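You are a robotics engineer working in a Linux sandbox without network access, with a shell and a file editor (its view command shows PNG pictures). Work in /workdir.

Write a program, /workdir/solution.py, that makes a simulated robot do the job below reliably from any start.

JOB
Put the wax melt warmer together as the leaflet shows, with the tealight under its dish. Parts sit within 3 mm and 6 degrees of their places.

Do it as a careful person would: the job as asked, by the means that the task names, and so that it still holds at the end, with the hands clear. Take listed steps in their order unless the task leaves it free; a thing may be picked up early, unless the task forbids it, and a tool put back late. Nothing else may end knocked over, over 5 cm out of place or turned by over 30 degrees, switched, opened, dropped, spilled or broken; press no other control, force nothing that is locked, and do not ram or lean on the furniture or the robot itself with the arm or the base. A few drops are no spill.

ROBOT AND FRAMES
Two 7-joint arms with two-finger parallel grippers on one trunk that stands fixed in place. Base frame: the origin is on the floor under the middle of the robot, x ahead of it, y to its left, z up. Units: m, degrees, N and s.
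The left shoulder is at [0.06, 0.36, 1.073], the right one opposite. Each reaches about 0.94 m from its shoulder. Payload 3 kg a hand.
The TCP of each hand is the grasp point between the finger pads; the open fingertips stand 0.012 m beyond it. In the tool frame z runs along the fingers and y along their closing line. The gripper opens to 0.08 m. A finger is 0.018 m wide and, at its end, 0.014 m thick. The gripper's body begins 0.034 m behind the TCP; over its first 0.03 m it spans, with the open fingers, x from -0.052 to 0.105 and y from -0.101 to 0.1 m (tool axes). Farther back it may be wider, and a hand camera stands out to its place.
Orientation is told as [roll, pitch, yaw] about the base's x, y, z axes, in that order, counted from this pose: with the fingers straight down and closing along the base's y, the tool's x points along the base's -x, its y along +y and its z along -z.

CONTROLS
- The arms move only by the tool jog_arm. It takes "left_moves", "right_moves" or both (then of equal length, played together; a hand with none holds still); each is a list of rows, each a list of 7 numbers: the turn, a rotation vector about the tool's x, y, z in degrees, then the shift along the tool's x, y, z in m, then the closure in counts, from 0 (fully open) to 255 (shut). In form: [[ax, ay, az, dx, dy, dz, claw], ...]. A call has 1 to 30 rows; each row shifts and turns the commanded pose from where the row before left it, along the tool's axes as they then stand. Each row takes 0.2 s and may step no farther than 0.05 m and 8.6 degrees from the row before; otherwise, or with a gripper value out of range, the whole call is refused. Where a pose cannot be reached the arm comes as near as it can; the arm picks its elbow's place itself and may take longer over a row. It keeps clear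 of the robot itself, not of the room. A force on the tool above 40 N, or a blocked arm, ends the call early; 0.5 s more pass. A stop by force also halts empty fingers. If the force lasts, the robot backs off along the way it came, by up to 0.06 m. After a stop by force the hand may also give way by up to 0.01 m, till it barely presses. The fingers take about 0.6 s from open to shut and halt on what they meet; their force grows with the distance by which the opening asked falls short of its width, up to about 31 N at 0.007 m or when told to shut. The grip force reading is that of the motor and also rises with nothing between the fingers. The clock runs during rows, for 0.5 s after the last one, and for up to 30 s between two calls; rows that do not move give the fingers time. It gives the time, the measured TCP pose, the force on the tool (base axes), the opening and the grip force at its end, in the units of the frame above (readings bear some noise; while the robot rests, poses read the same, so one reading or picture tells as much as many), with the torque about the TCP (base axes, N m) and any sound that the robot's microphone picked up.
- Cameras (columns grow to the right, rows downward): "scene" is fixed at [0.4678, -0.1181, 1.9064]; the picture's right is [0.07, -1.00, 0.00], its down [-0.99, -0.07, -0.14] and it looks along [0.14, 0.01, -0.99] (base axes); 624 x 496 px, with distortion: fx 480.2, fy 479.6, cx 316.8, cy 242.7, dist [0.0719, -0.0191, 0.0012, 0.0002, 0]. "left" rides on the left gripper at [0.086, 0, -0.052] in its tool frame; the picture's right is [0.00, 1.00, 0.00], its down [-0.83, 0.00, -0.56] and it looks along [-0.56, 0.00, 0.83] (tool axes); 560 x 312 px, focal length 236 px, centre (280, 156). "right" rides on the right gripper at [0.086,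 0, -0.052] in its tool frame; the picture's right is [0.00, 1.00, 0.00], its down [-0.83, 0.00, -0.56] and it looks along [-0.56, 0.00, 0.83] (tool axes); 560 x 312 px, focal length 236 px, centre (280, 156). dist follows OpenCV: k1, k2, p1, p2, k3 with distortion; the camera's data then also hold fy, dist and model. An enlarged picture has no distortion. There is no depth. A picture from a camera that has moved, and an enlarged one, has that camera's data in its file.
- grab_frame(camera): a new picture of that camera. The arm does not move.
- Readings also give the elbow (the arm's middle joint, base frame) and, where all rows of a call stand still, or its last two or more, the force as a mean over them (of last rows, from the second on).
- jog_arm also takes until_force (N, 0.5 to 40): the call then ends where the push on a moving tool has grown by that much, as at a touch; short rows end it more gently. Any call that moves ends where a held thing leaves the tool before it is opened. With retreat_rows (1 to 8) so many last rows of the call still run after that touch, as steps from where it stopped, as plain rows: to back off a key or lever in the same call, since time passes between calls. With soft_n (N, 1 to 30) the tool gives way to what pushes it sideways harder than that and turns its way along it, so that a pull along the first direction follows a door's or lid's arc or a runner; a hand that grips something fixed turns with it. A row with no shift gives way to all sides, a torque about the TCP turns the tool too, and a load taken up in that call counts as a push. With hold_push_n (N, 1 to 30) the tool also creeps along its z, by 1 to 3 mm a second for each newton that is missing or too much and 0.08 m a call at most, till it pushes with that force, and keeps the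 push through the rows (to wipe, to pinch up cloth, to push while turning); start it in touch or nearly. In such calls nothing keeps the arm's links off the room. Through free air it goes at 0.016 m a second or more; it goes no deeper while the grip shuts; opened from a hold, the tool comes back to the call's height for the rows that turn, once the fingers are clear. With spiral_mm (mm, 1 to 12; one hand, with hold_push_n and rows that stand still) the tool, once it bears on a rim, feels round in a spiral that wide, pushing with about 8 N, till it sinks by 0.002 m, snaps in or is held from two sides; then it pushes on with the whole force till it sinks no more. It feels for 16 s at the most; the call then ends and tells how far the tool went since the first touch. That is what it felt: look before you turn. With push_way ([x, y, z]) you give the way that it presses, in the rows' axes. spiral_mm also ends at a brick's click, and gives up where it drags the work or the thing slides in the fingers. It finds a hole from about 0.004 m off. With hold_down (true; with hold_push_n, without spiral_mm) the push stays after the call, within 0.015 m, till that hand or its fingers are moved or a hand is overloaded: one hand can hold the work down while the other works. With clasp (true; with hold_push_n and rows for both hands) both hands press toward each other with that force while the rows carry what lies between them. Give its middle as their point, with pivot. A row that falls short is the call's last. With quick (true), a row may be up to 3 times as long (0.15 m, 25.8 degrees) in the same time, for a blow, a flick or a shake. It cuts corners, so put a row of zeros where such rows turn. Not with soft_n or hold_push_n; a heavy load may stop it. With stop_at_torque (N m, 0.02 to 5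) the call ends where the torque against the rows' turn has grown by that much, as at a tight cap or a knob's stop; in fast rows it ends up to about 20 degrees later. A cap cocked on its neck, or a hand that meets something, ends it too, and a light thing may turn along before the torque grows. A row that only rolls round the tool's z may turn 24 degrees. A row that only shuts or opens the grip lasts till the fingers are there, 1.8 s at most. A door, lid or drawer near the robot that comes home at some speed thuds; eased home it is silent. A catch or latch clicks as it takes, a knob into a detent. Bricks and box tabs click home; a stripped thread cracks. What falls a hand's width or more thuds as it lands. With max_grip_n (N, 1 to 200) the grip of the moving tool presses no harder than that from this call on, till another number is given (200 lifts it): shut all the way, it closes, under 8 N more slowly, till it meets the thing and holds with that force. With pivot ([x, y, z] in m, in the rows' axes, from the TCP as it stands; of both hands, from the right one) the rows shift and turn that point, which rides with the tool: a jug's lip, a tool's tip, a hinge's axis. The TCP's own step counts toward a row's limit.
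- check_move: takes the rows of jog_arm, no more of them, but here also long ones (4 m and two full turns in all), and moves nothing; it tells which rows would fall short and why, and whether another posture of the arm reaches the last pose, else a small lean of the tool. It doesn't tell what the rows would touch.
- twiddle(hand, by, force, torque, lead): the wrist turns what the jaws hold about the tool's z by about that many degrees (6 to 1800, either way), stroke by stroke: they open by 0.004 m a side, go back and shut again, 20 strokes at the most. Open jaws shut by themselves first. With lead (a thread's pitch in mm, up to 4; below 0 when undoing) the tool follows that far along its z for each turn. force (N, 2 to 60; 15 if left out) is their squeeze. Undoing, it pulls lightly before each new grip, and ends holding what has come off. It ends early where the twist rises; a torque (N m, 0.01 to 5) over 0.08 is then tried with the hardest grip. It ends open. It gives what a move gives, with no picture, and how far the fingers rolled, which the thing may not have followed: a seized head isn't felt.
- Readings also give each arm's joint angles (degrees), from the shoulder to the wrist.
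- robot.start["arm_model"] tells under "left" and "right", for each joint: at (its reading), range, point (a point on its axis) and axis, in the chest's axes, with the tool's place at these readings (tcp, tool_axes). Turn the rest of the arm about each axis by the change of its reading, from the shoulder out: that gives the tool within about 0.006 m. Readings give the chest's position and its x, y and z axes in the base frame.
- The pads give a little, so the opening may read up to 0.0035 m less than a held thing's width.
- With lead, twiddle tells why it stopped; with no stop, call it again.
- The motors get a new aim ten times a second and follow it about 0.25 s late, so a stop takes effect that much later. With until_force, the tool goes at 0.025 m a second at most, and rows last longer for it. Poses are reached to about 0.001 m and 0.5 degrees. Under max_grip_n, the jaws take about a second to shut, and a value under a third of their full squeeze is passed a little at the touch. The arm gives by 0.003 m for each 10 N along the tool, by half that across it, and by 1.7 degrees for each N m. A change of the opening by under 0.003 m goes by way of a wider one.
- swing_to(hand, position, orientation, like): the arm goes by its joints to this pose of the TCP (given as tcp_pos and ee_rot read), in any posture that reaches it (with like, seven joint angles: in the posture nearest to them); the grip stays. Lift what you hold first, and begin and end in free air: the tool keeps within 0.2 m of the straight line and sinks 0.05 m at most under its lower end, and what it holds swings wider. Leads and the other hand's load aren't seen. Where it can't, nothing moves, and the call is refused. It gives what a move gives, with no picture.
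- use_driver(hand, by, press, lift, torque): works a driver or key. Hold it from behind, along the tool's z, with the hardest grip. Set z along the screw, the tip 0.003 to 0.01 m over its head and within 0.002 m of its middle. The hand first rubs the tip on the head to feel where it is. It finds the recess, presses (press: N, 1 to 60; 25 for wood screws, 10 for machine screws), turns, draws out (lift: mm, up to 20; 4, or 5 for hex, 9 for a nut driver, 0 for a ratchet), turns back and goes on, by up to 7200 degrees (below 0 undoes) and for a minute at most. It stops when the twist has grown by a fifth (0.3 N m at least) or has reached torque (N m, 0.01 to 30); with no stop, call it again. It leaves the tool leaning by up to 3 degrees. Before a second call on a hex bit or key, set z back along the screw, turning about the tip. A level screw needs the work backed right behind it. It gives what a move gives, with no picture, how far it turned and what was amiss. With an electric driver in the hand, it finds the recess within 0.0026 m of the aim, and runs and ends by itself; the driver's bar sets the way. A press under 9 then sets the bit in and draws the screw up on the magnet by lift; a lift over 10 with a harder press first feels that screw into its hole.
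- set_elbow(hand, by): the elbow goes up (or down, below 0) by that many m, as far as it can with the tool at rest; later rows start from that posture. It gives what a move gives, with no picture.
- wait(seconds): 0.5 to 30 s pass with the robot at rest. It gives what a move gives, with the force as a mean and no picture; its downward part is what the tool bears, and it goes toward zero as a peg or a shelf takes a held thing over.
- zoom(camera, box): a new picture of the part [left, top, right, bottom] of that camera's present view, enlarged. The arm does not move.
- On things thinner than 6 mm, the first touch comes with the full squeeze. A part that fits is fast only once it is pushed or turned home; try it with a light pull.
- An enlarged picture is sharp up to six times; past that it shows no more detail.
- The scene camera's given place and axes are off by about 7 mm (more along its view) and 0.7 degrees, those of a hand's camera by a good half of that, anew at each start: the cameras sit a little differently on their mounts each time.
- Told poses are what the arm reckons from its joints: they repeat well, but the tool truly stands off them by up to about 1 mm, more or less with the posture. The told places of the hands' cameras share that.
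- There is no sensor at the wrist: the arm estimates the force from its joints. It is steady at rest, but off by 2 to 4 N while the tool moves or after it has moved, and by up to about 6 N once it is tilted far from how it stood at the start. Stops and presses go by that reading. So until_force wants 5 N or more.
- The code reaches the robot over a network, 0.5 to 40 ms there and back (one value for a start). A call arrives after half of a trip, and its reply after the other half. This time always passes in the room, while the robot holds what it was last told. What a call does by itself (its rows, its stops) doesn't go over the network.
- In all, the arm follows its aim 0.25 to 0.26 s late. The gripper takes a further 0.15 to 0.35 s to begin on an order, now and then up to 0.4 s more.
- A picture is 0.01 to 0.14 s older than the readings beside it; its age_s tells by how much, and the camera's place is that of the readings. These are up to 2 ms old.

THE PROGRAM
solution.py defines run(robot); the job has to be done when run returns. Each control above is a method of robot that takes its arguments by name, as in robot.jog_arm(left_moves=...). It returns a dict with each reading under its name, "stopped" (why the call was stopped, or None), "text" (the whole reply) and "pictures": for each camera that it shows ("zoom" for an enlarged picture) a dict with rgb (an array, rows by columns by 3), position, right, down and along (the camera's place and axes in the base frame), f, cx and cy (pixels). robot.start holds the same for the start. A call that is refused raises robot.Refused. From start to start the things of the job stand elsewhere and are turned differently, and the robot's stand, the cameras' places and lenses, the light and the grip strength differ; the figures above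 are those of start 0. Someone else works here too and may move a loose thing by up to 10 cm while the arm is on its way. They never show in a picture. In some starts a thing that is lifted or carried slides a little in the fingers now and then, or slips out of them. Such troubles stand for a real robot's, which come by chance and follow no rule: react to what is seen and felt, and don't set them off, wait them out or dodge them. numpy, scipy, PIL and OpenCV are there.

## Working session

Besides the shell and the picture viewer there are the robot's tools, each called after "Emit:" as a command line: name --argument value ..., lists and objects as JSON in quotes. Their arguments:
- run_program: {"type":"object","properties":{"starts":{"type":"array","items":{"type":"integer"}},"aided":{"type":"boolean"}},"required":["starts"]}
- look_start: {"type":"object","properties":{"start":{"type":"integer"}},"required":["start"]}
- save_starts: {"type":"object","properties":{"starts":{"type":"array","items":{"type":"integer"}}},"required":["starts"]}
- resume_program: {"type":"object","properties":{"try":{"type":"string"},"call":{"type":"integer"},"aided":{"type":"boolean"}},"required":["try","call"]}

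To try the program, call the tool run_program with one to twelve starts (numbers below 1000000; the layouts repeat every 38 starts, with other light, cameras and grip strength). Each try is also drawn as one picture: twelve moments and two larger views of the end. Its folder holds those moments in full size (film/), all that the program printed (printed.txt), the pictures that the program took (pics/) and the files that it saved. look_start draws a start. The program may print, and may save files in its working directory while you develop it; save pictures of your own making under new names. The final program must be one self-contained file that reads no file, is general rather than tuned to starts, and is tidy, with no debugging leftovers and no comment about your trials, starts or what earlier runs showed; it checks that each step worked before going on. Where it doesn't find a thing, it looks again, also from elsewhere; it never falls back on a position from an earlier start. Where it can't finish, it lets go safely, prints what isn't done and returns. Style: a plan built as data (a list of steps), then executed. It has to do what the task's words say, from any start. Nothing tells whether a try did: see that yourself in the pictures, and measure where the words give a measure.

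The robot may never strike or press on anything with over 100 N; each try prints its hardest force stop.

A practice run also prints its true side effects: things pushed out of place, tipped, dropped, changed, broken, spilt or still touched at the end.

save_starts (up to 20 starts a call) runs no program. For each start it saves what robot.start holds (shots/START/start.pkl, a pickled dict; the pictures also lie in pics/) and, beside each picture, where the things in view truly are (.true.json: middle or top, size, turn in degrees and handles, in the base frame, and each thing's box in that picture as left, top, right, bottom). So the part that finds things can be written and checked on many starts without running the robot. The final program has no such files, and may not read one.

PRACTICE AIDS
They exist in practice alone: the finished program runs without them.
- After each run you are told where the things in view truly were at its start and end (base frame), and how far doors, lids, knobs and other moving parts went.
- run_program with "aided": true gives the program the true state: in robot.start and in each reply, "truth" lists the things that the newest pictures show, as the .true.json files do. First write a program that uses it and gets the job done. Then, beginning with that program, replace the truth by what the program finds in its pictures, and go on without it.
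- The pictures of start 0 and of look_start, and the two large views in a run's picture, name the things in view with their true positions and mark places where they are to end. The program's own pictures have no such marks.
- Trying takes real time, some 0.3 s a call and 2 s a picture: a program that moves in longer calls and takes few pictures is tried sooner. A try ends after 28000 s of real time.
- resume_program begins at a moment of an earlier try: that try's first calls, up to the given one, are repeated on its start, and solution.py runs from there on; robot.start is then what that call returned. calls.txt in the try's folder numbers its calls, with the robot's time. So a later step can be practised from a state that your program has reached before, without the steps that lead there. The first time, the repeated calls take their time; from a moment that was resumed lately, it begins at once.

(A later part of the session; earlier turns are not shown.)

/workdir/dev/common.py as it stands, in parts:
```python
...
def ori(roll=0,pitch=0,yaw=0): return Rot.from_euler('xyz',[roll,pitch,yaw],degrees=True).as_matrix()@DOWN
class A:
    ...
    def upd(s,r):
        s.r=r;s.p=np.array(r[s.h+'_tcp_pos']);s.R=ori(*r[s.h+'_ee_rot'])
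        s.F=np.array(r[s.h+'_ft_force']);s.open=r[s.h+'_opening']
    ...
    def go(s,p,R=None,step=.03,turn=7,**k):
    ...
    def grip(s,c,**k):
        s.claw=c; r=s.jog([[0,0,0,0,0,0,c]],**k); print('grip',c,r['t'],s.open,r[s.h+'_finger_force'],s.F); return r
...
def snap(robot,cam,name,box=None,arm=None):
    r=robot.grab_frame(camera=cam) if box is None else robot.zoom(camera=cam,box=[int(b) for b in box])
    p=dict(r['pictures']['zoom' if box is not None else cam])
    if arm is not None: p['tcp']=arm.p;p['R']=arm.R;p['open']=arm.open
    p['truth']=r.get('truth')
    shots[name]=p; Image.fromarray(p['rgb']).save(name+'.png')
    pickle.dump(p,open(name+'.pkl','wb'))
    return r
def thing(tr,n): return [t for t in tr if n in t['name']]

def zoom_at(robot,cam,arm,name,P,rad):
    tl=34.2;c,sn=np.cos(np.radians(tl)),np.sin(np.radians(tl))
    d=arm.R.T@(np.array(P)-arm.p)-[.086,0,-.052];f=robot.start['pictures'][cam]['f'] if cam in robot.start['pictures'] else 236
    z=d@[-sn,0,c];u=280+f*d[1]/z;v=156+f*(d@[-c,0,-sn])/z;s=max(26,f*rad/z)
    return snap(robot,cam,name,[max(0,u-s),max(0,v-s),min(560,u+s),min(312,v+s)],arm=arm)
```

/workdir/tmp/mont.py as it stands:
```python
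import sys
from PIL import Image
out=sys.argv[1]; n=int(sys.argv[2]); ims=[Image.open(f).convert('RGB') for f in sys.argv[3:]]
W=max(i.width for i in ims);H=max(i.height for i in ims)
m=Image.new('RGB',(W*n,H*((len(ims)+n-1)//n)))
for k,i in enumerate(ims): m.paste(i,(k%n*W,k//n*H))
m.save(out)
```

Emit:
run_program --starts '[2]' --aided true

```text
start 2: the program ran to its end; ended at 51 s after 42 calls; force stops 0; side effects: none; picture: runs/005_start2/film.png
truly, at the start (base frame, m): warmer base middle [0.68, -0.277, 0.921], turned -82.0 degrees; white tealight middle [0.75, -0.398, 0.921], turned -58.0 degrees; brass leg middle [0.542, 0.025, 0.964], turned -88.0 degrees; brass leg middle [0.544, -0.025, 0.964], turned -88.0 degrees; brass leg middle [0.545, -0.075, 0.964], turned -88.0 degrees; carrier ring middle [0.745, -0.08, 0.928], turned -86.0 degrees; melt dish middle [0.6, -0.433, 0.926], turned 53.0 degrees; leg rack middle [0.544, -0.025, 0.923], turned -88.0 degrees; ring rest middle [0.745, -0.08, 0.917], turned -86.0 degrees
truly, at the end (base frame, m): warmer base middle [0.68, -0.277, 0.921], turned -82.0 degrees; white tealight middle [0.75, -0.398, 0.921], turned -58.0 degrees; brass leg middle [0.542, 0.025, 0.964], turned -88.0 degrees; brass leg middle [0.544, -0.025, 0.964], turned -88.0 degrees; brass leg middle [0.545, -0.075, 0.964], turned -88.0 degrees; carrier ring middle [0.745, -0.08, 0.928], turned -86.0 degrees; melt dish middle [0.6, -0.433, 0.926], turned 53.0 degrees; ring rest middle [0.745, -0.08, 0.917], turned -86.0 degrees; leg rack middle [0.544, -0.025, 0.923], turned -88.0 degrees; leaflet middle [0.948, -0.299, 1.043], turned -87.0 degrees
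-0.5] deg [ 0.2 -0.  -0.1] F [ 0.4  2.1 -0.9] open 0.0799
right t 19.1 go [ 0.465 -0.075  1.12 ] err mm [-0.4  0.1 -0.3] deg [-0.  -0.  -0.1] F [3.4 1.4 0. ] open 0.0799
right t 20.1 go [ 0.465 -0.075  1.07 ] err mm [-0.5 -0.4 -0.1] deg [ 0.09 -0.   -0.07] F [ 1.   0.1 -0.5] open 0.0799
right t 21.2 go [ 0.465 -0.075  1.12 ] err mm [0.  0.1 0.1] deg [ 0.19 -0.   -0.03] F [-0.4  1.2 -1.1] open 0.0799
right t 22.1 go [ 0.465 -0.075  1.12 ] err mm [ 0.1 -0.1  0. ] deg [ 0.17  0.2  -0.1 ] F [ 1.2  1.3 -0.1] open 0.0799
right t 23.2 go [ 0.465 -0.075  1.05 ] err mm [-0.3  0.1  0.5] deg [ 0.17  0.2  -0.1 ] F [2.1 1.7 0.2] open 0.0799
right t 24.5 go [ 0.465 -0.075  1.12 ] err mm [-0.1  0.   0.6] deg [ 0.17  0.3  -0.  ] F [ 0.1 -1.2 -0.3] open 0.0799
right t 27.2 go [ 0.785 -0.08   1.12 ] err mm [-62.4   0.8  -0.9] deg [ 0.01 -9.4   0.1 ] F [ 3.1 -0.9  0.1] open 0.0799
right t 28.3 go [ 0.785 -0.08   1.06 ] err mm [-52.3   0.1   0.6] deg [ 0.01 -9.4   0.1 ] F [ 2.  -1.1 -1. ] open 0.0799
right t 29.6 go [ 0.785 -0.08   1.12 ] err mm [-62.5   0.4  -0.6] deg [ 0.01 -9.5   0.1 ] F [ 1.6 -1.2  1.5] open 0.0799
right t 32.7 go [ 0.67  -0.398  1.12 ] err mm [-60.2   1.  -20.2] deg [-0.15 -9.5   0.2 ] F [ 1.1  0.4 -1.3] open 0.0799
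right t 34.3 go [ 0.67  -0.398  1.   ] err mm [-40.6   0.9 -17.6] deg [-0.25 -9.5  -0.05] F [ 1.3  0.4 -0.1] open 0.0799
right t 36.0 go [ 0.67  -0.398  1.12 ] err mm [-61.2   0.6 -20.1] deg [-0.24 -9.3   0.05] F [-0.1 -0.5 -1.6] open 0.0799
right t 37.7 go [ 0.52  -0.433  1.12 ] err mm [-58.4   1.1 -44.5] deg [-0.07 -9.4   0.14] F [ 2.7 -1.1 -0.8] open 0.0799
right t 39.2 go [ 0.52  -0.433  1.   ] err mm [-38.4   1.1 -42.7] deg [ 0.08 -9.7   0.06] F [ 1.7  0.  -1.5] open 0.0799
right t 40.9 go [ 0.52  -0.433  1.12 ] err mm [-59.5   0.3 -45.1] deg [ 0.08 -9.5   0.06] F [-0.1 -0.3 -0.5] open 0.0799
right t 43.2 go [ 0.64  -0.433  1.12 ] err mm [-59.7   0.2 -25. ] deg [-0.12 -9.4  -0.26] F [ 0.5 -0.9 -0.4] open 0.0799
right t 44.6 go [ 0.64  -0.433  1.02 ] err mm [-43.2   0.4 -23.3] deg [-0.12 -9.4  -0.26] F [ 1.9 -0.2 -1. ] open 0.0799
right t 46.0 go [ 0.64  -0.433  1.12 ] err mm [-60.2   0.2 -24.2] deg [-0.11 -9.5  -0.16] F [ 2.6 -1.  -0.3] open 0.0799
right t 47.8 go [ 0.68  -0.277  1.12 ] err mm [-61.2   0.6 -18.6] deg [-0.09 -9.5   0.09] F [ 0.3 -1.  -1. ] open 0.0799
right t 49.1 go [ 0.68  -0.277  1.02 ] err mm [-43.4   0.5 -16.6] deg [ 0.01 -9.5   0.1 ] F [ 1.8  0.8 -0.5] open 0.0799
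[ 0.6366 -0.2765  1.0034] [0.6365, -0.2764, 1.0035]
```

```bash
cd /workdir/runs/005_start2; python3 /workdir/tmp/mont.py /workdir/tmp/a.png 3 side0.png side0z.png side1.png side1z.png leg-20.png leg-30.png ring20.png tea-25.png dish-30.png dish25.png hole0.png fingers.png
```

```text
(no output)
```

View /workdir/tmp/a.png

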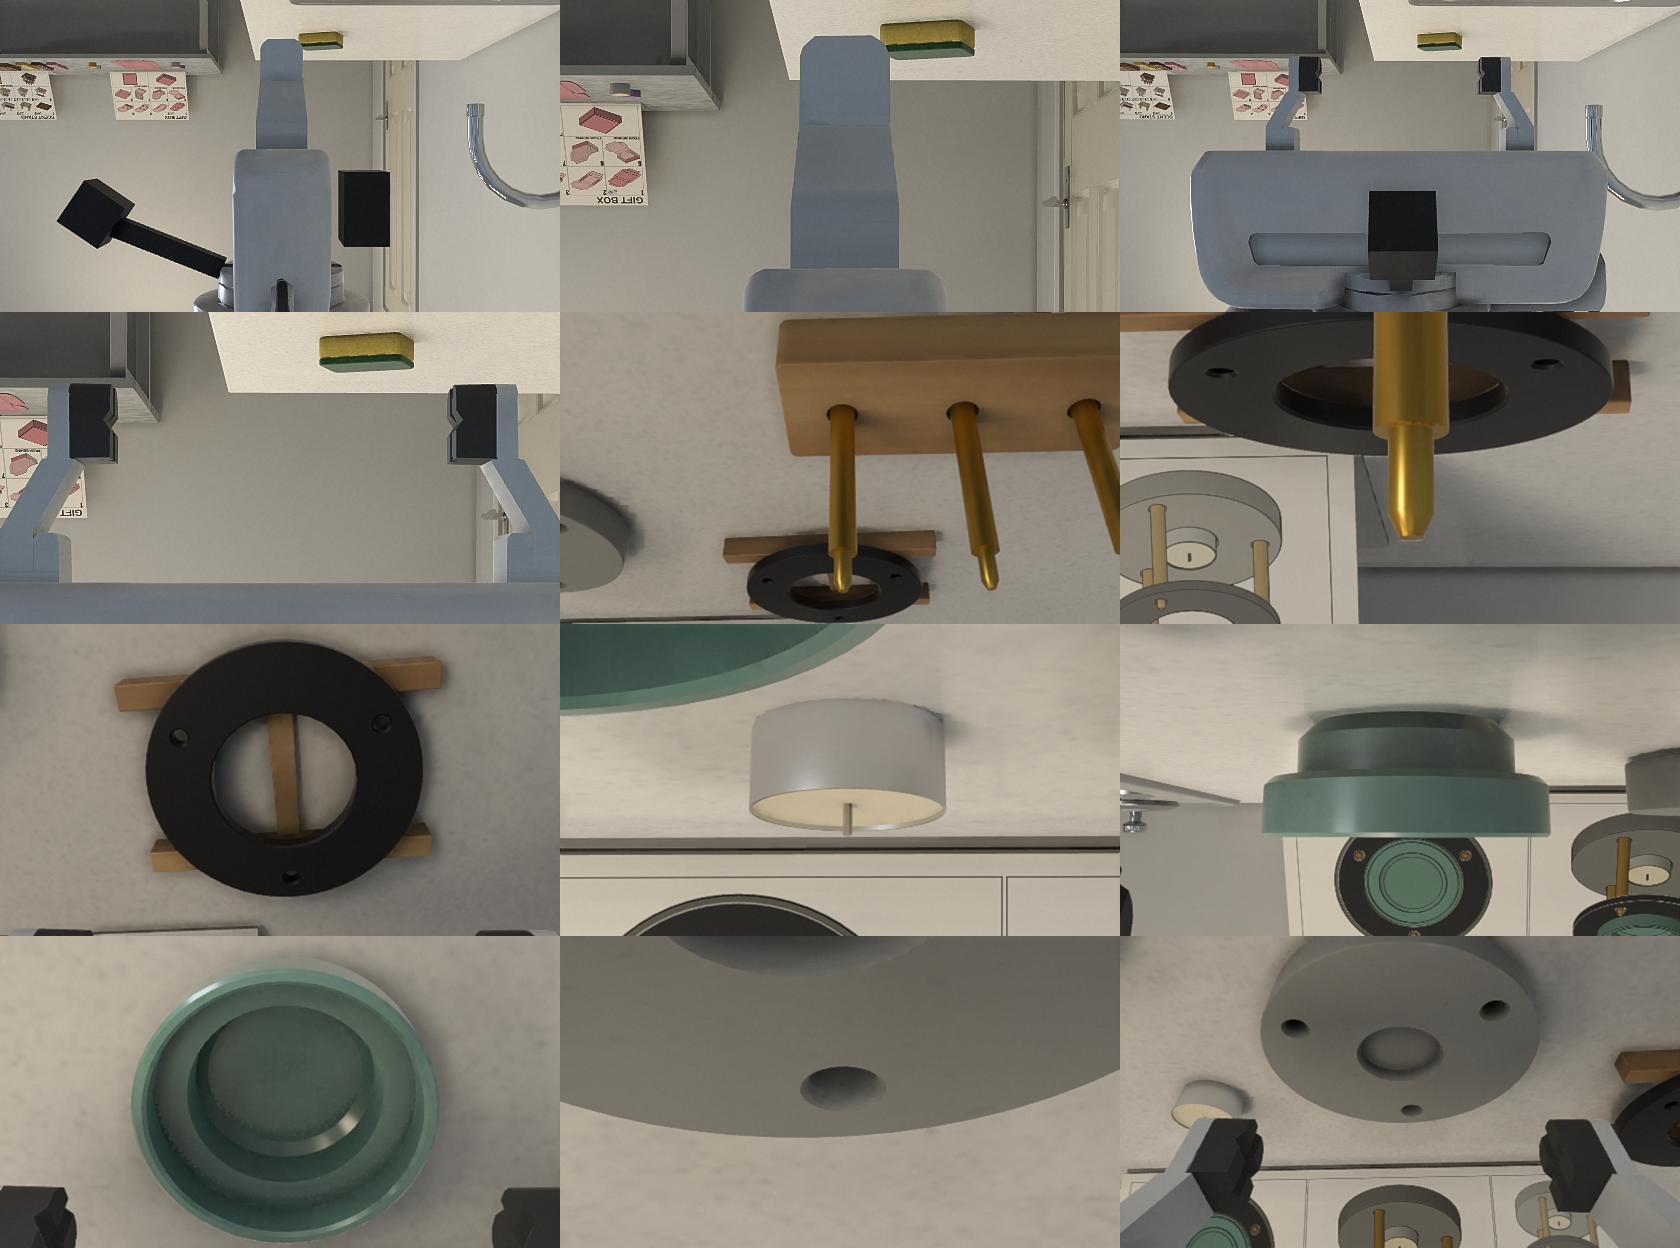

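```bash
cd /workdir; cat > tmp/meas.py <<'E'
import pickle,numpy as np,cv2,json
from PIL import Image
from scipy.ndimage import map_coordinates
from scipy.optimize import minimize
def load(f):
    if f.endswith('pkl'): return pickle.load(open(f,'rb'))
    p={k:np.array(v) for k,v in json.load(open(f+'.json')).items()};p['rgb']=np.array(Image.open(f+'.png').convert('RGB'));return p
def proj(p,P):
    d=P-p['position'];z=d@p['along'];return p['cx']+p['f']*(d@p['right'])/z-.5,p['cy']+p['f']*(d@p['down'])/z-.5
def back(p,u,v,z):
    r=p['along']+p['right']*(u+.5-p['cx'])/p['f']+p['down']*(v+.5-p['cy'])/p['f'];return p['position']+r*(z-p['position'][2])/r[2]
def polar(p,c,r0,r1,n=200,m=180):
    r=np.linspace(r0,r1,n)[None];a=np.linspace(0,2*np.pi,m,endpoint=False)[:,None]
    P=np.stack([c[0]+r*np.cos(a),c[1]+r*np.sin(a),c[2]+0*r*a],-1);u,v=proj(p,P)
    return cv2.remap(p['rgb'],u.astype('f4'),v.astype('f4'),cv2.INTER_CUBIC)
def circ(P):
    A=np.c_[2*P[:,:2],np.ones(len(P))];s=np.linalg.lstsq(A,(P[:,:2]**2).sum(1),rcond=None)[0];return s[:2],np.sqrt(s[2]+s[:2]@s[:2])
def rect(p,c,half,res=.0002):
    g=np.arange(-half,half,res);P=np.stack(np.broadcast_arrays(c[0]-g[:,None],c[1]-g[None],c[2]),-1);u,v=proj(p,P)
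    return cv2.remap(p['rgb'],u.astype('f4'),v.astype('f4'),cv2.INTER_CUBIC)
def side(p,c,pts):
    n=c-p['position'];n[2]=0;n/=np.linalg.norm(n);t=np.array([-n[1],n[0],0])
    for u,v in pts:
        r=p['along']+p['right']*(u-p['cx'])/p['f']+p['down']*(v-p['cy'])/p['f'];X=p['position']+r*((c-p['position'])@n)/(r@n)
        print((u,v),'lat %.4f z %.4f'%((X-c)@t,X[2]))
if __name__=='__main__':
    D='runs/005_start2/'
    print('leg');side(load(D+'leg-30.pkl'),np.array([.545,-.075,1.]),[(253,120),(329,120),(269,160),(314,160),(269,198),(279,227),(302,227)])
    print('dish');side(load(D+'dish-30.pkl'),np.array([.6,-.433,1.]),[(143,211),(431,211),(143,164),(431,164),(178,125),(395,125),(178,116),(192,104),(381,104)])
    print('tea');side(load(D+'tea-25.pkl'),np.array([.75,-.398,1.]),[(189,185),(387,185),(193,98),(383,98),(288,211)])
    p=load(D+'side0.pkl');print('hand',p['tcp']);side(p,p['tcp'],[(57,220),(93,179),(135,207),(100,248),(228,262),(390,171),(390,246),(338,171),(282,40)])
    p=load(D+'side1z.pkl');print('hand',p['tcp']);side(p,p['tcp'],[(115,75),(115,100),(115,112),(115,124),(115,150),(60,75),(60,150),(450,75),(450,150),(30,230),(60,272)])
    p=load(D+'side1.pkl');print('hand',p['tcp']);side(p,p['tcp'],[(72,200),(487,200),(148,150),(178,150),(168,58),(200,58),(360,58)])
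    ims=[]
    for f,uv,z in [('runs/003_start2/pics/007_zoom',(317,253),.932),('runs/003_start2/pics/006_zoom',(310,240),.932),('runs/003_start2/pics/009_zoom',(319,277),.942)]:
        p=load(f);c=back(p,*uv,z);print(c);im=rect(p,c,.07)
        if '006' in f: im=(255*(im/255.)**.5).astype('u1')
        for k in range(0,700,25): im[348:352 if k%50 else 358,k]=(255,0,0);im[k,348:352 if k%50 else 358]=(255,0,0)
        ims.append(im)
    Image.fromarray(np.hstack(ims)[:,:2000]).save('tmp/a.png')
E
python3 tmp/meas.py
```

```text
leg
(253, 120) lat -0.0041 z 0.9986
(329, 120) lat 0.0059 z 0.9987
(269, 160) lat -0.0020 z 1.0040
(314, 160) lat 0.0038 z 1.0040
(269, 198) lat -0.0020 z 1.0089
(279, 227) lat -0.0008 z 1.0126
(302, 227) lat 0.0022 z 1.0126
dish
(143, 211) lat -0.0392 z 0.9400
(431, 211) lat 0.0428 z 0.9402
(143, 164) lat -0.0399 z 0.9269
(431, 164) lat 0.0435 z 0.9271
(178, 125) lat -0.0302 z 0.9157
(395, 125) lat 0.0336 z 0.9159
(178, 116) lat -0.0303 z 0.9131
(192, 104) lat -0.0263 z 0.9095
(381, 104) lat 0.0297 z 0.9097
tea
(189, 185) lat -0.0174 z 0.9254
(387, 185) lat 0.0205 z 0.9252
(193, 98) lat -0.0172 z 0.9080
(383, 98) lat 0.0203 z 0.9078
(288, 211) lat 0.0015 z 0.9303
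hand [0.5501 0.0499 1.2309]
(57, 220) lat -0.0296 z 1.1956
(93, 179) lat -0.0248 z 1.1900
(135, 207) lat -0.0191 z 1.1938
(100, 248) lat -0.0238 z 1.1994
(228, 262) lat -0.0065 z 1.2013
(390, 171) lat 0.0155 z 1.1890
(390, 246) lat 0.0155 z 1.1992
(338, 171) lat 0.0084 z 1.1890
(282, 40) lat 0.0009 z 1.1712
hand [0.5501 0.0499 1.2309]
(115, 75) lat -0.0101 z 1.1736
(115, 100) lat -0.0101 z 1.1752
(115, 112) lat -0.0101 z 1.1759
(115, 124) lat -0.0101 z 1.1767
(115, 150) lat -0.0101 z 1.1784
(60, 75) lat -0.0136 z 1.1736
(60, 150) lat -0.0136 z 1.1784
(450, 75) lat 0.0113 z 1.1735
(450, 150) lat 0.0113 z 1.1783
(30, 230) lat -0.0155 z 1.1835
(60, 272) lat -0.0136 z 1.1862
hand [0.5501 0.0499 1.2309]
(72, 200) lat -0.0275 z 1.1928
(487, 200) lat 0.0288 z 1.1927
(148, 150) lat -0.0172 z 1.1860
(178, 150) lat -0.0132 z 1.1860
(168, 58) lat -0.0145 z 1.1736
(200, 58) lat -0.0102 z 1.1735
(360, 58) lat 0.0115 z 1.1735
[ 0.68200126 -0.28991205  0.932     ]
[ 0.74832209 -0.0955219   0.932     ]
[ 0.60248391 -0.44257012  0.942     ]
```

View /workdir/tmp/a.png

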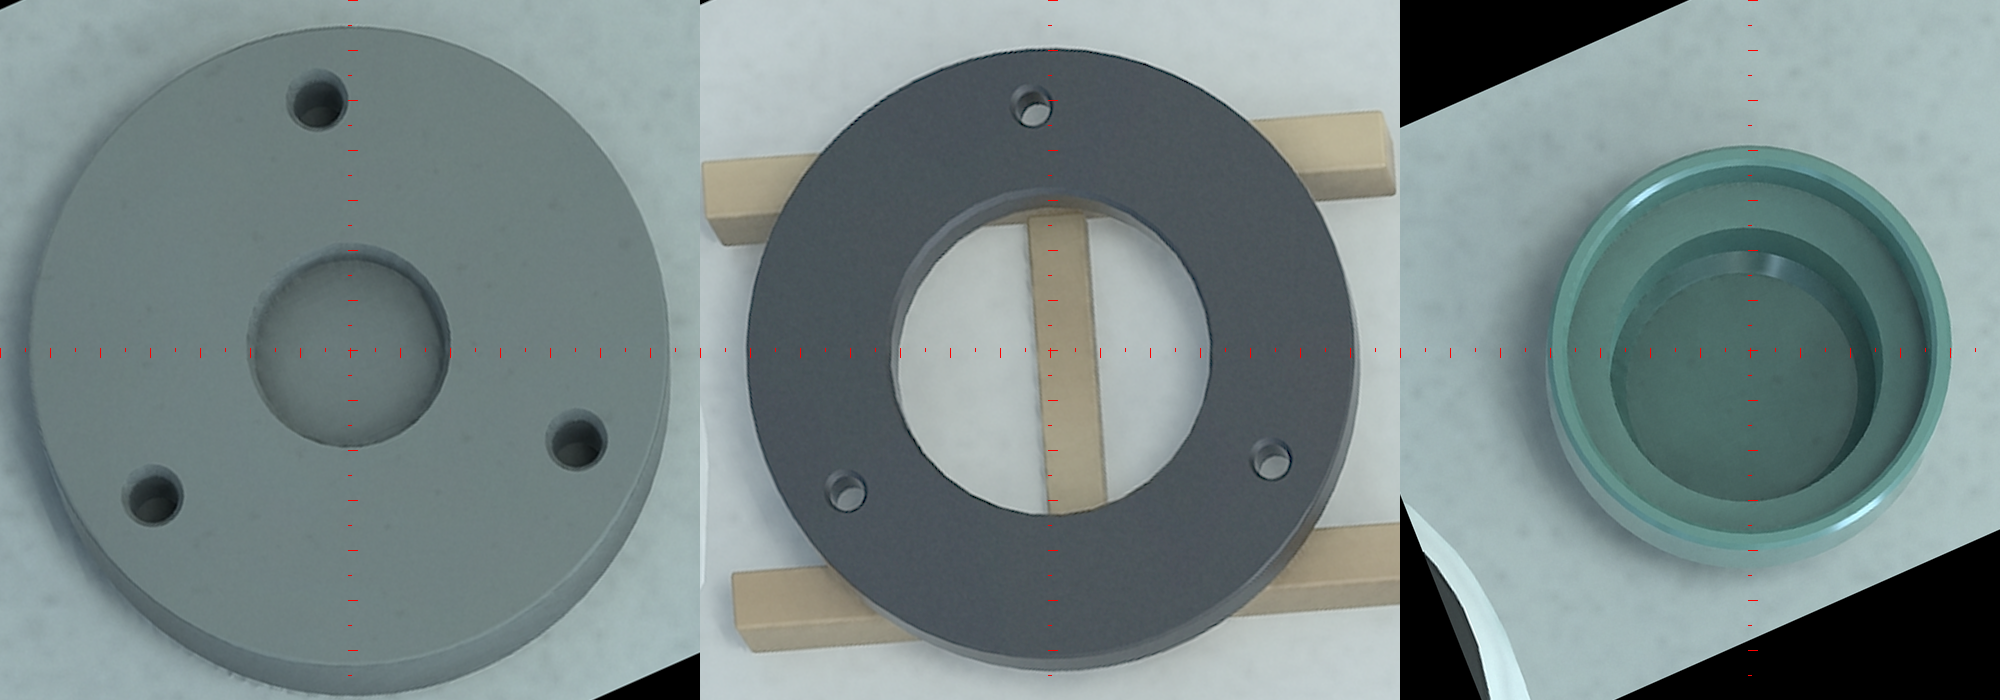

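```bash
cd /workdir; cat > dev/e3.py <<'E'
def run(robot):
    L=A(robot,'left');R=A(robot,'right');tr=robot.start['truth']
    g=lambda n,i=0:np.array(thing(tr,n)[i]['centre'])
    b=g('base');a=np.radians(thing(tr,'base')[0]['yaw'])+np.pi/2
    def T(n,name):
        r=snap(robot,'right',name,arm=R);print('   ',name,[(t['centre'],t['yaw'],t['tilt']) for t in thing(r['truth'],n)]);return r['truth']
    def at(P,z):return [P[0],P[1],z]
    def press(z,f=8):
        R.go(at(R.cp,z),step=.002,until_force=f);print('   ',R.p,R.r['text'].split('\n')[0][:200], [l for l in R.r['text'].split('\n') if 'sound' in l]);r=robot.wait(seconds=.5);R.upd(r);print('   wait',R.p,r['right_mean force'])
    L.go([0.4,0.3,1.25],ori())
    P=g('tea')
    R.go(at(P,1.03),ori());R.go(at(P,.929),step=.02);R.grip(255,max_grip_n=15);T('tea','t0');R.go(at(P,.97));T('tea','t1')
    R.go(at(b,.97));R.go(at(b,.956));T('tea','t2');press(.94);T('tea','t3');R.grip(80);R.go(at(b,1.06));T('tea','t4')
    for k,(i,pit) in enumerate([(2,-30),(1,-15),(0,0)]):
        P=g('brass',i);H=b+.05*np.array([np.cos(a+k*2.0944),np.sin(a+k*2.0944),0])
        R.claw=130
        R.go(at(P,1.06),ori(0,pit,0));T('brass',f'l{k}a');R.go(at(P,.992),step=.02);T('brass',f'l{k}b');R.grip(255,max_grip_n=200);T('brass',f'l{k}c')
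        R.go(at(P,1.11));T('brass',f'l{k}d');R.go(at(H,1.11));R.go(at(H,1.016));T('brass',f'l{k}e')
        zoom_at(robot,'right',R,f'l{k}z',at(H,.94),.02)
        press(.985);T('brass',f'l{k}f');R.grip(160);R.go(at(H,1.07));T('brass',f'l{k}g')
    tr2=T('base','b')
    P=g('carrier');ya=thing(tr,'carrier')[0]['yaw']+90
    off=lambda y:.0472*np.array([np.sin(np.radians(y)),-np.cos(np.radians(y)),0])
    R.claw=100
    R.go(at(P+off(ya),1.07),ori(0,0,ya));T('carrier','r0');
    R.go(at(P+off(ya),.936),step=.02);R.grip(255);T('carrier','r1');R.go(at(R.cp,1.05));T('carrier','r2');print(robot.wait(seconds=.5)['text'])
    yb=np.degrees(a)
    R.go(at(b+off(yb),1.05),ori(0,0,yb));R.go(at(R.cp,1.032));T('carrier','r3');press(1.0);T('carrier','r4');R.grip(110);R.go(at(R.cp,1.08));T('carrier','r5')
    P=g('dish');o=np.array([0,-.039,0]);R.claw=170
    R.go(at(P+o,1.08),ori());T('dish','d0');R.go(at(P+o,.944),step=.02);R.grip(255);T('dish','d1');R.go(at(R.cp,1.07));T('dish','d2');print(robot.wait(seconds=.5)['right_mean force'])
    R.go(at(b+o,1.07));R.go(at(b+o,1.05));T('dish','d3');press(1.01);T('dish','d4');R.grip(190);R.go(at(R.cp,1.12));T('','d5')
E
cat dev/common.py dev/e3.py > solution.py
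```

```text
(no output)
```

Emit:
run_program --starts '[2]' --aided true

```text
start 2: the program ran to its end; ended at 114 s after 105 calls; force stops 0; side effects: none; picture: runs/006_start2/film.png
truly, at the start (base frame, m): warmer base middle [0.68, -0.277, 0.921], turned -82.0 degrees; white tealight middle [0.75, -0.398, 0.921], turned -58.0 degrees; brass leg middle [0.542, 0.025, 0.964], turned -88.0 degrees; brass leg middle [0.544, -0.025, 0.964], turned -88.0 degrees; brass leg middle [0.545, -0.075, 0.964], turned -88.0 degrees; carrier ring middle [0.745, -0.08, 0.928], turned -86.0 degrees; melt dish middle [0.6, -0.433, 0.926], turned 53.0 degrees; leg rack middle [0.544, -0.025, 0.923], turned -88.0 degrees; ring rest middle [0.745, -0.08, 0.917], turned -86.0 degrees
truly, at the end (base frame, m): warmer base middle [0.68, -0.277, 0.921], turned -82.0 degrees; white tealight middle [0.68, -0.277, 0.937], turned -58.0 degrees; brass leg middle [0.513, 0.104, 0.915], turned -54.0 degrees; brass leg middle [0.649, -0.24, 0.966], turned -90.0 degrees; brass leg middle [0.729, -0.272, 0.966], turned -90.0 degrees; carrier ring middle [0.679, -0.28, 1.001], turned -81.0 degrees; melt dish middle [0.678, -0.282, 1.004], turned 51.0 degrees; leaflet middle [0.948, -0.299, 1.043], turned -87.0 degrees; ring rest middle [0.745, -0.08, 0.917], turned -86.0 degrees; leg rack middle [0.543, -0.025, 0.923], turned -88.0 degrees
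 0.7  0.4] deg [ 0.21 -0.07 -0.2 ] F [ 1.8  1.8 -3.2] open 0.0296
    r3 [([0.68, -0.277, 1.021], -80.0, 1)]
STOPPED stopped in row 13 (right hand): the force on the tool changed by as much as was asked; the commanded pose now lies on the row's line, as far along as the tool got
right t 91.0 go [ 0.6866 -0.3237  1.    ] err mm [-0.2  0.5 14.6] deg [ 0.4   0.05 -0.2 ] F [ 2.1 -1.1 -0.7] open 0.0299
    [ 0.6864 -0.3232  1.0146] t: 91.0 []
   wait [ 0.6864 -0.323   1.0147] [1.43, -1.17, -0.76]
    r4 [([0.681, -0.277, 1.006], -79.0, 2)]
grip 110 93.2 0.0456 0.1 [ 2.4 -0.6 -0.7]
right t 94.3 go [ 0.6864 -0.3232  1.08  ] err mm [-0.2  0.6  0.4] deg [-0.09 -0.11  0.5 ] F [ 1.6 -1.5 -1.8] open 0.0456
    r5 [([0.679, -0.28, 1.001], -82.0, 14)]
right t 96.4 go [ 0.6   -0.472  1.08 ] err mm [ 0.6 -0.1  0.9] deg [-0.5 -0.1  0.2] F [2.2 0.  0.4] open 0.0269
    d0 [([0.6, -0.433, 0.926], 53.0, 0)]
right t 98.5 go [ 0.6   -0.472  0.944] err mm [ 0.5 -0.3  1.2] deg [-0.5 -0.   0.2] F [ 0.8 -0.6 -0.5] open 0.0269
grip 255 99.8 0.0048 37.7 [-0.3 -0.7  0. ]
    d1 [([0.601, -0.435, 0.926], 51.0, 0)]
right t 101.5 go [ 0.6   -0.472  1.07 ] err mm [0.4 0.4 1.3] deg [-0.5  0.1  0.2] F [ 2.1 -0.7 -3. ] open 0.0048
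    d2 [([0.601, -0.434, 1.052], 51.0, 0)]
[0.8, -2.01, -1.73]
right t 104.5 go [ 0.68  -0.316  1.07 ] err mm [-0.6  0.4  0. ] deg [-0.2 -0.   0.2] F [ 1.4 -0.7 -1.8] open 0.0048
right t 105.3 go [ 0.68  -0.316  1.05 ] err mm [0.  0.8 0.9] deg [-0.2 -0.1  0.2] F [ 0.4 -1.6  0.3] open 0.0048
    d3 [([0.68, -0.277, 1.032], 51.0, 0)]
STOPPED stopped in row 19 (right hand): the force on the tool changed by as much as was asked; the commanded pose now lies on the row's line, as far along as the tool got
right t 109.8 go [ 0.68  -0.316  1.01 ] err mm [ 0.   0.4 13.4] deg [ 0.3 -0.3  0.2] F [ 0.9 -1.4  2.1] open 0.0048
    [ 0.68   -0.3156  1.0234] t: 109.8 []
   wait [ 0.6794 -0.3159  1.0233] [0.95, -1.37, 3.44]
    d4 [([0.68, -0.277, 1.008], 51.0, 6)]
grip 190 112.8 0.0207 0.1 [ 2.2 -2.7 -0.6]
right t 114.1 go [ 0.68   -0.3156  1.12  ] err mm [-0.2  0.6 -2.4] deg [-0.6  0.4 -0. ] F [ 0.3 -0.9 -0.9] open 0.0207
    d5 [([0.68, -0.277, 0.921], -82.0, 0), ([0.68, -0.277, 0.937], -58.0, 0), ([0.513, 0.104, 0.915], -54.0, 90), ([0.649, -0.24, 0.966], -90.0, 3), ([0.729, -0.272, 0.966], -90.0, 3), ([0.679, -0.28, 1.001], -81.0, 15), ([0.678, -0.282, 1.004], 51.0, 15), ([0.948, -0.299, 1.043], -87.0, 0), ([0.745, -0.08, 0.917], -86.0, 0), ([0.543, -0.025, 0.923], -88.0, 0)]
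```

```bash
cd /workdir/runs/006_start2; grep -v "^right t\|^left_\|^right_\|^chest" printed.txt | cut -c1-220 | head -62; grep "mean force" printed.txt; python3 /workdir/tmp/mont.py /workdir/tmp/a.png 3 t1.png t2.png l0e.png l1e.png l2c.png l2d.png l1z.png r2.png r3.png d1.png d2.png d3.png
```

```text
left t 3.1 go [0.4  0.3  1.25] err mm [-1.  -0.4 -0.3] deg [ 0.   0.  -0.1] F [0.  0.9 0. ] open 0.0799
grip 255 11.2 0.0367 13.5 [ 1.8 -1.1 -1. ]
    t0 [([0.75, -0.398, 0.921], -58.0, 0)]
    t1 [([0.75, -0.398, 0.961], -58.0, 0)]
    t2 [([0.68, -0.277, 0.948], -58.0, 0)]
STOPPED stopped in row 9 (right hand): the force on the tool changed by as much as was asked; the commanded pose now lies on the row's line, as far along as the tool got
    [ 0.6801 -0.2766  0.9456] t: 17.4 []
   wait [ 0.6801 -0.2766  0.9456] [2.9, 0.54, -0.28]
    t3 [([0.68, -0.277, 0.937], -58.0, 0)]
grip 80 19.7 0.0547 0.0 [ 3.1  1.3 -0.2]
    t4 [([0.68, -0.277, 0.937], -58.0, 0)]
    l0a [([0.542, 0.025, 0.964], -88.0, 0), ([0.544, -0.025, 0.964], -88.0, 0), ([0.545, -0.075, 0.964], -88.0, 0)]
    l0b [([0.542, 0.025, 0.964], -88.0, 0), ([0.544, -0.025, 0.964], -88.0, 0), ([0.545, -0.075, 0.964], -88.0, 0)]
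grip 255 26.3 0.0092 37.7 [ 0.8  0.4 -0.2]
    l0c [([0.542, 0.025, 0.964], -88.0, 0), ([0.544, -0.025, 0.964], -88.0, 0), ([0.545, -0.075, 0.964], -88.0, 0)]
    l0d [([0.542, 0.025, 0.964], -88.0, 0), ([0.544, -0.025, 0.964], -88.0, 0), ([0.545, -0.075, 1.083], -88.0, 0)]
    l0e [([0.542, 0.025, 0.964], -88.0, 0), ([0.544, -0.025, 0.964], -88.0, 0), ([0.729, -0.27, 0.988], -88.0, 0)]
STOPPED stopped in row 15 (right hand): the force on the tool changed by as much as was asked; the commanded pose now lies on the row's line, as far along as the tool got
    [ 0.7302 -0.2701  0.9939] t: 35.5 []
   wait [ 0.7302 -0.2701  0.9939] [1.61, 0.34, -0.28]
    l0f [([0.542, 0.025, 0.964], -88.0, 0), ([0.544, -0.025, 0.964], -88.0, 0), ([0.729, -0.271, 0.966], -88.0, 0)]
grip 160 37.9 0.0292 0.0 [ 2.1 -0.4 -0.6]
    l0g [([0.542, 0.025, 0.964], -88.0, 0), ([0.544, -0.025, 0.964], -88.0, 0), ([0.729, -0.271, 0.966], -88.0, 0)]
    l1a [([0.542, 0.025, 0.964], -88.0, 0), ([0.544, -0.025, 0.964], -88.0, 0), ([0.729, -0.271, 0.966], -88.0, 0)]
    l1b [([0.542, 0.025, 0.964], -88.0, 0), ([0.544, -0.025, 0.964], -88.0, 0), ([0.729, -0.271, 0.966], -88.0, 0)]
grip 255 45.1 0.0092 38.2 [ 0.1  0.3 -0.7]
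    l1c [([0.542, 0.025, 0.964], -88.0, 0), ([0.544, -0.026, 0.964], -88.0, 0), ([0.729, -0.271, 0.966], -88.0, 0)]
    l1d [([0.542, 0.025, 0.964], -88.0, 0), ([0.543, -0.026, 1.083], -88.0, 0), ([0.729, -0.271, 0.966], -88.0, 0)]
    l1e [([0.542, 0.025, 0.964], -88.0, 0), ([0.649, -0.239, 0.988], -88.0, 0), ([0.729, -0.271, 0.966], -88.0, 0)]
STOPPED stopped in row 14 (right hand): the force on the tool changed by as much as was asked; the commanded pose now lies on the row's line, as far along as the tool got
    [ 0.6491 -0.2376  0.9936] t: 53.8 []
   wait [ 0.6492 -0.2376  0.9936] [0.33, 0.95, -0.78]
    l1f [([0.542, 0.025, 0.964], -88.0, 0), ([0.649, -0.238, 0.966], -88.0, 0), ([0.729, -0.271, 0.966], -88.0, 0)]
grip 160 56.5 0.0292 0.0 [ 0.1  0.  -0.8]
    l1g [([0.542, 0.025, 0.964], -88.0, 0), ([0.649, -0.238, 0.966], -88.0, 0), ([0.729, -0.271, 0.966], -88.0, 0)]
    l2a [([0.542, 0.025, 0.964], -88.0, 0), ([0.649, -0.238, 0.966], -88.0, 0), ([0.729, -0.271, 0.966], -88.0, 0)]
    l2b [([0.542, 0.025, 0.964], -88.0, 0), ([0.649, -0.238, 0.966], -88.0, 0), ([0.729, -0.271, 0.966], -88.0, 0)]
grip 255 63.1 0.0092 38.4 [-0.1 -1.  -0.9]
    l2c [([0.542, 0.024, 0.964], -88.0, 0), ([0.649, -0.238, 0.966], -88.0, 0), ([0.729, -0.271, 0.966], -88.0, 0)]
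    l2d [([0.545, 0.077, 0.93], 166.0, 108), ([0.649, -0.238, 0.966], -88.0, 0), ([0.729, -0.271, 0.966], -88.0, 0)]
STOPPED stopped in row 1 (right hand): the held thing left the tool; the commanded pose is now the measured one
    l2e [([0.513, 0.104, 0.915], -54.0, 90), ([0.649, -0.238, 0.966], -88.0, 0), ([0.729, -0.271, 0.966], -88.0, 0)]
    [ 0.6611 -0.3224  0.9843] t: 72.6 []
   wait [ 0.6612 -0.3224  0.9846] [1.49, -0.18, -1.44]
    l2f [([0.513, 0.104, 0.915], -54.0, 90), ([0.649, -0.238, 0.966], -88.0, 0), ([0.729, -0.271, 0.966], -88.0, 0)]
grip 160 75.1 0.0299 0.1 [ 1.3 -0.3 -1.1]
    l2g [([0.513, 0.104, 0.915], -54.0, 90), ([0.649, -0.238, 0.966], -88.0, 0), ([0.729, -0.271, 0.966], -88.0, 0)]
    b [([0.68, -0.277, 0.921], -82.0, 0)]
    r0 [([0.745, -0.08, 0.928], -86.0, 0)]
grip 255 82.4 0.0303 38.0 [-0.3 -1.  -1. ]
    r1 [([0.745, -0.08, 0.928], -86.0, 0)]
    r2 [([0.745, -0.08, 1.042], -86.0, 0)]
t: 85.1
    r3 [([0.68, -0.277, 1.021], -80.0, 1)]
STOPPED stopped in row 13 (right hand): the force on the tool changed by as much as was asked; the commanded pose now lies on the row's line, as far along as the tool got
    [ 0.6864 -0.3232  1.0146] t: 91.0 []
   wait [ 0.6864 -0.323   1.0147] [1.43, -1.17, -0.76]
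    r4 [([0.681, -0.277, 1.006], -79.0, 2)]
grip 110 93.2 0.0456 0.1 [ 2.4 -0.6 -0.7]
    r5 [([0.679, -0.28, 1.001], -82.0, 14)]
    d0 [([0.6, -0.433, 0.926], 53.0, 0)]
grip 255 99.8 0.0048 37.7 [-0.3 -0.7  0. ]
left_mean force: [-0.49, 0.02, -0.27]
right_mean force: [1.72, -1.32, -2.05]
```

View /workdir/tmp/a.png

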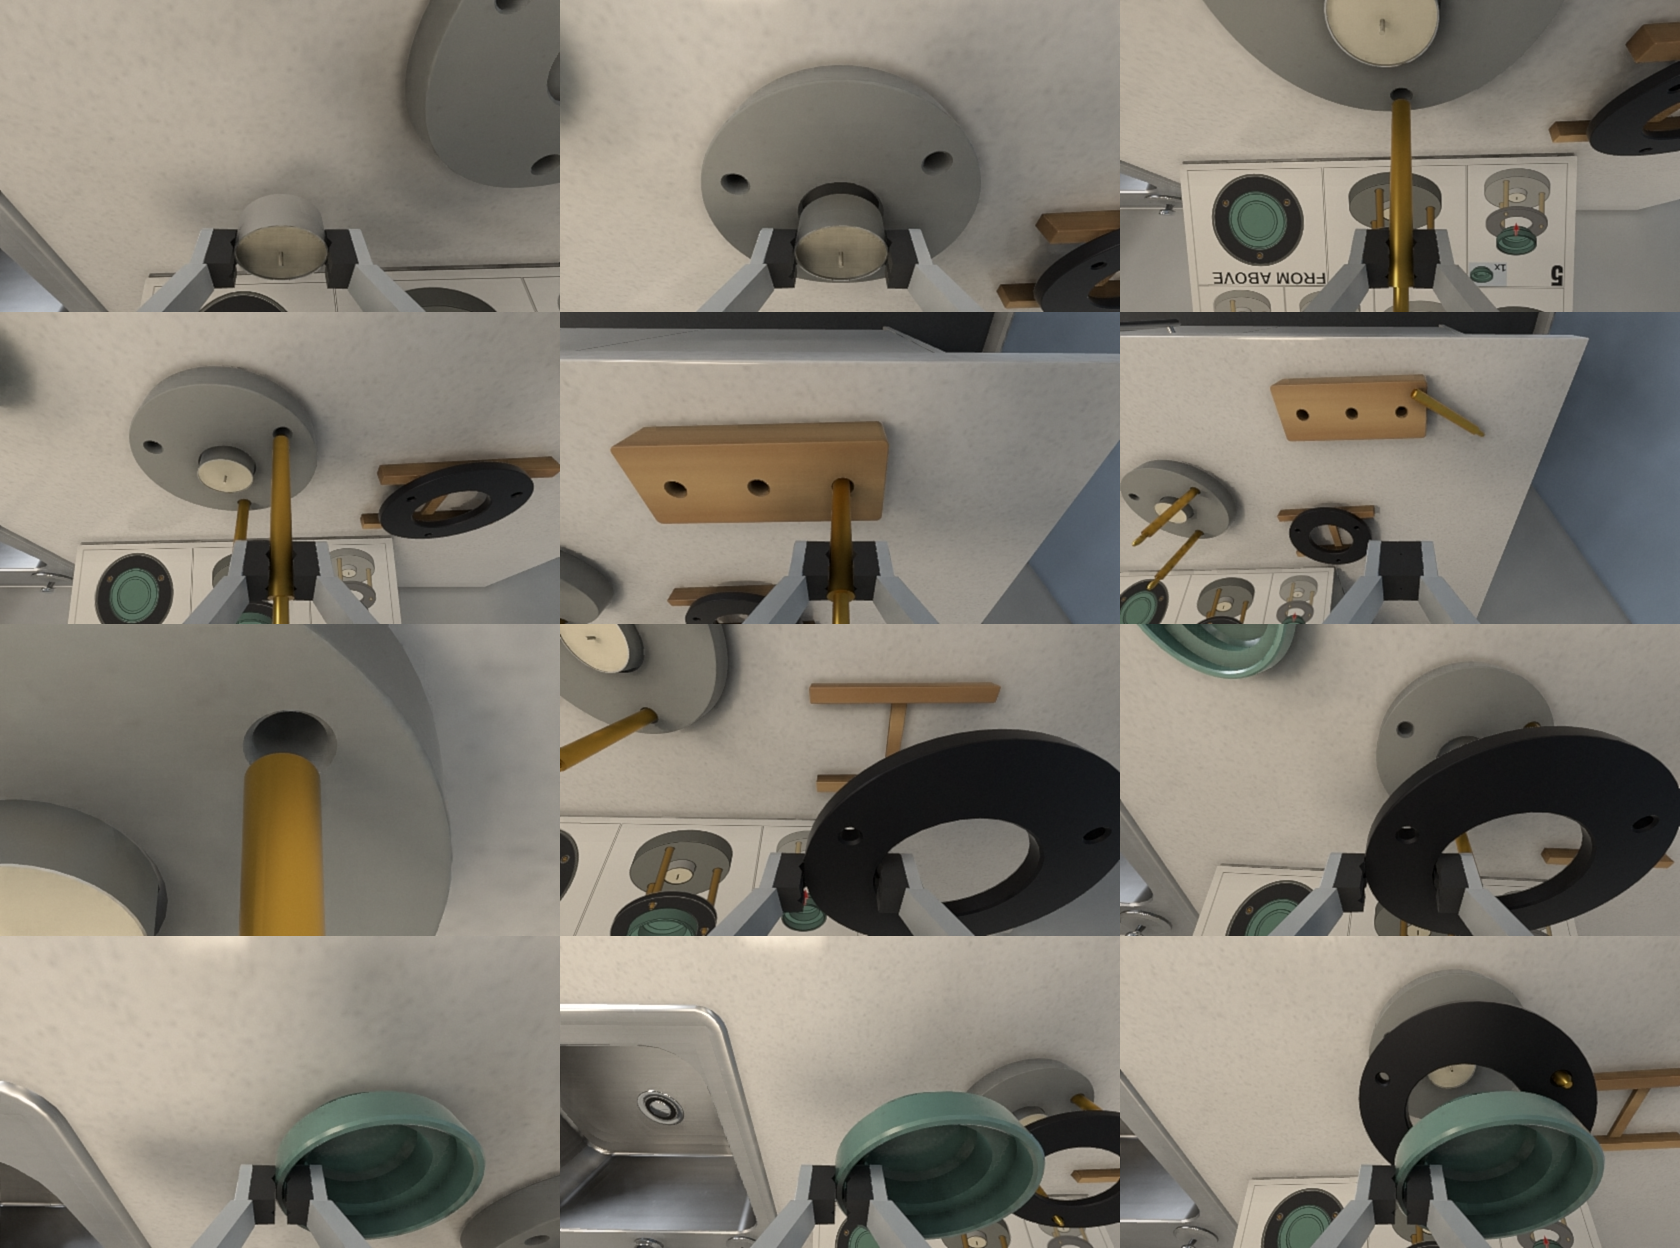

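```bash
cd /workdir; ls -l --time-style=full-iso runs/006_start2/solution.py runs/006_start2/film.png solution.py | cut -c30-; cat >> dev/common.py <<'E'
def view_pose(P,az,el,d):
    """camera looks at P, heading az, el below the horizon, from d away"""
    R=ori(0,el-55.8,az); ax=R@np.array([-.562,0,.827])
    return np.array(P)-d*ax-R@np.array([.0863,0,-.051]),R
E
cat > dev/e4.py <<'E'
def run(robot):
    L=A(robot,'left');R=A(robot,'right');tr=robot.start['truth']
    b=np.array(thing(tr,'base')[0]['centre'])
    L.go([0.38,0.33,1.25],ori(),step=.04)
    V=[((.70,-.30,.92),25,62,.38),((.68,-.21,.92),0,52,.40),((.70,-.12,.92),-25,62,.38),((.70,-.21,.92),0,78,.36)]
    V+=[((b[0],b[1],.93),az,el,.22) for az,el in [(-50,55),(0,45),(50,55)]]
    for i,v in enumerate(V):
        p,Rm=view_pose(*v);R.cp,R.cR=R.p,R.R
        R.go(p,Rm,step=.04)
        if i%2: R.upd(robot.wait(seconds=.5));print(R.p)
        snap(robot,'right',f'v{i}',arm=R)
        if i>3: snap(robot,'right',f'z{i}',[130,66,430,234],arm=R)
E
cat dev/common.py dev/e4.py > solution.py
```

```text
911 1970-01-01 00:00:00.000000000 +0000 runs/006_start2/film.png
048 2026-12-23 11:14:02.016684842 +0000 runs/006_start2/solution.py
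048 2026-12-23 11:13:51.320014062 +0000 solution.py
```

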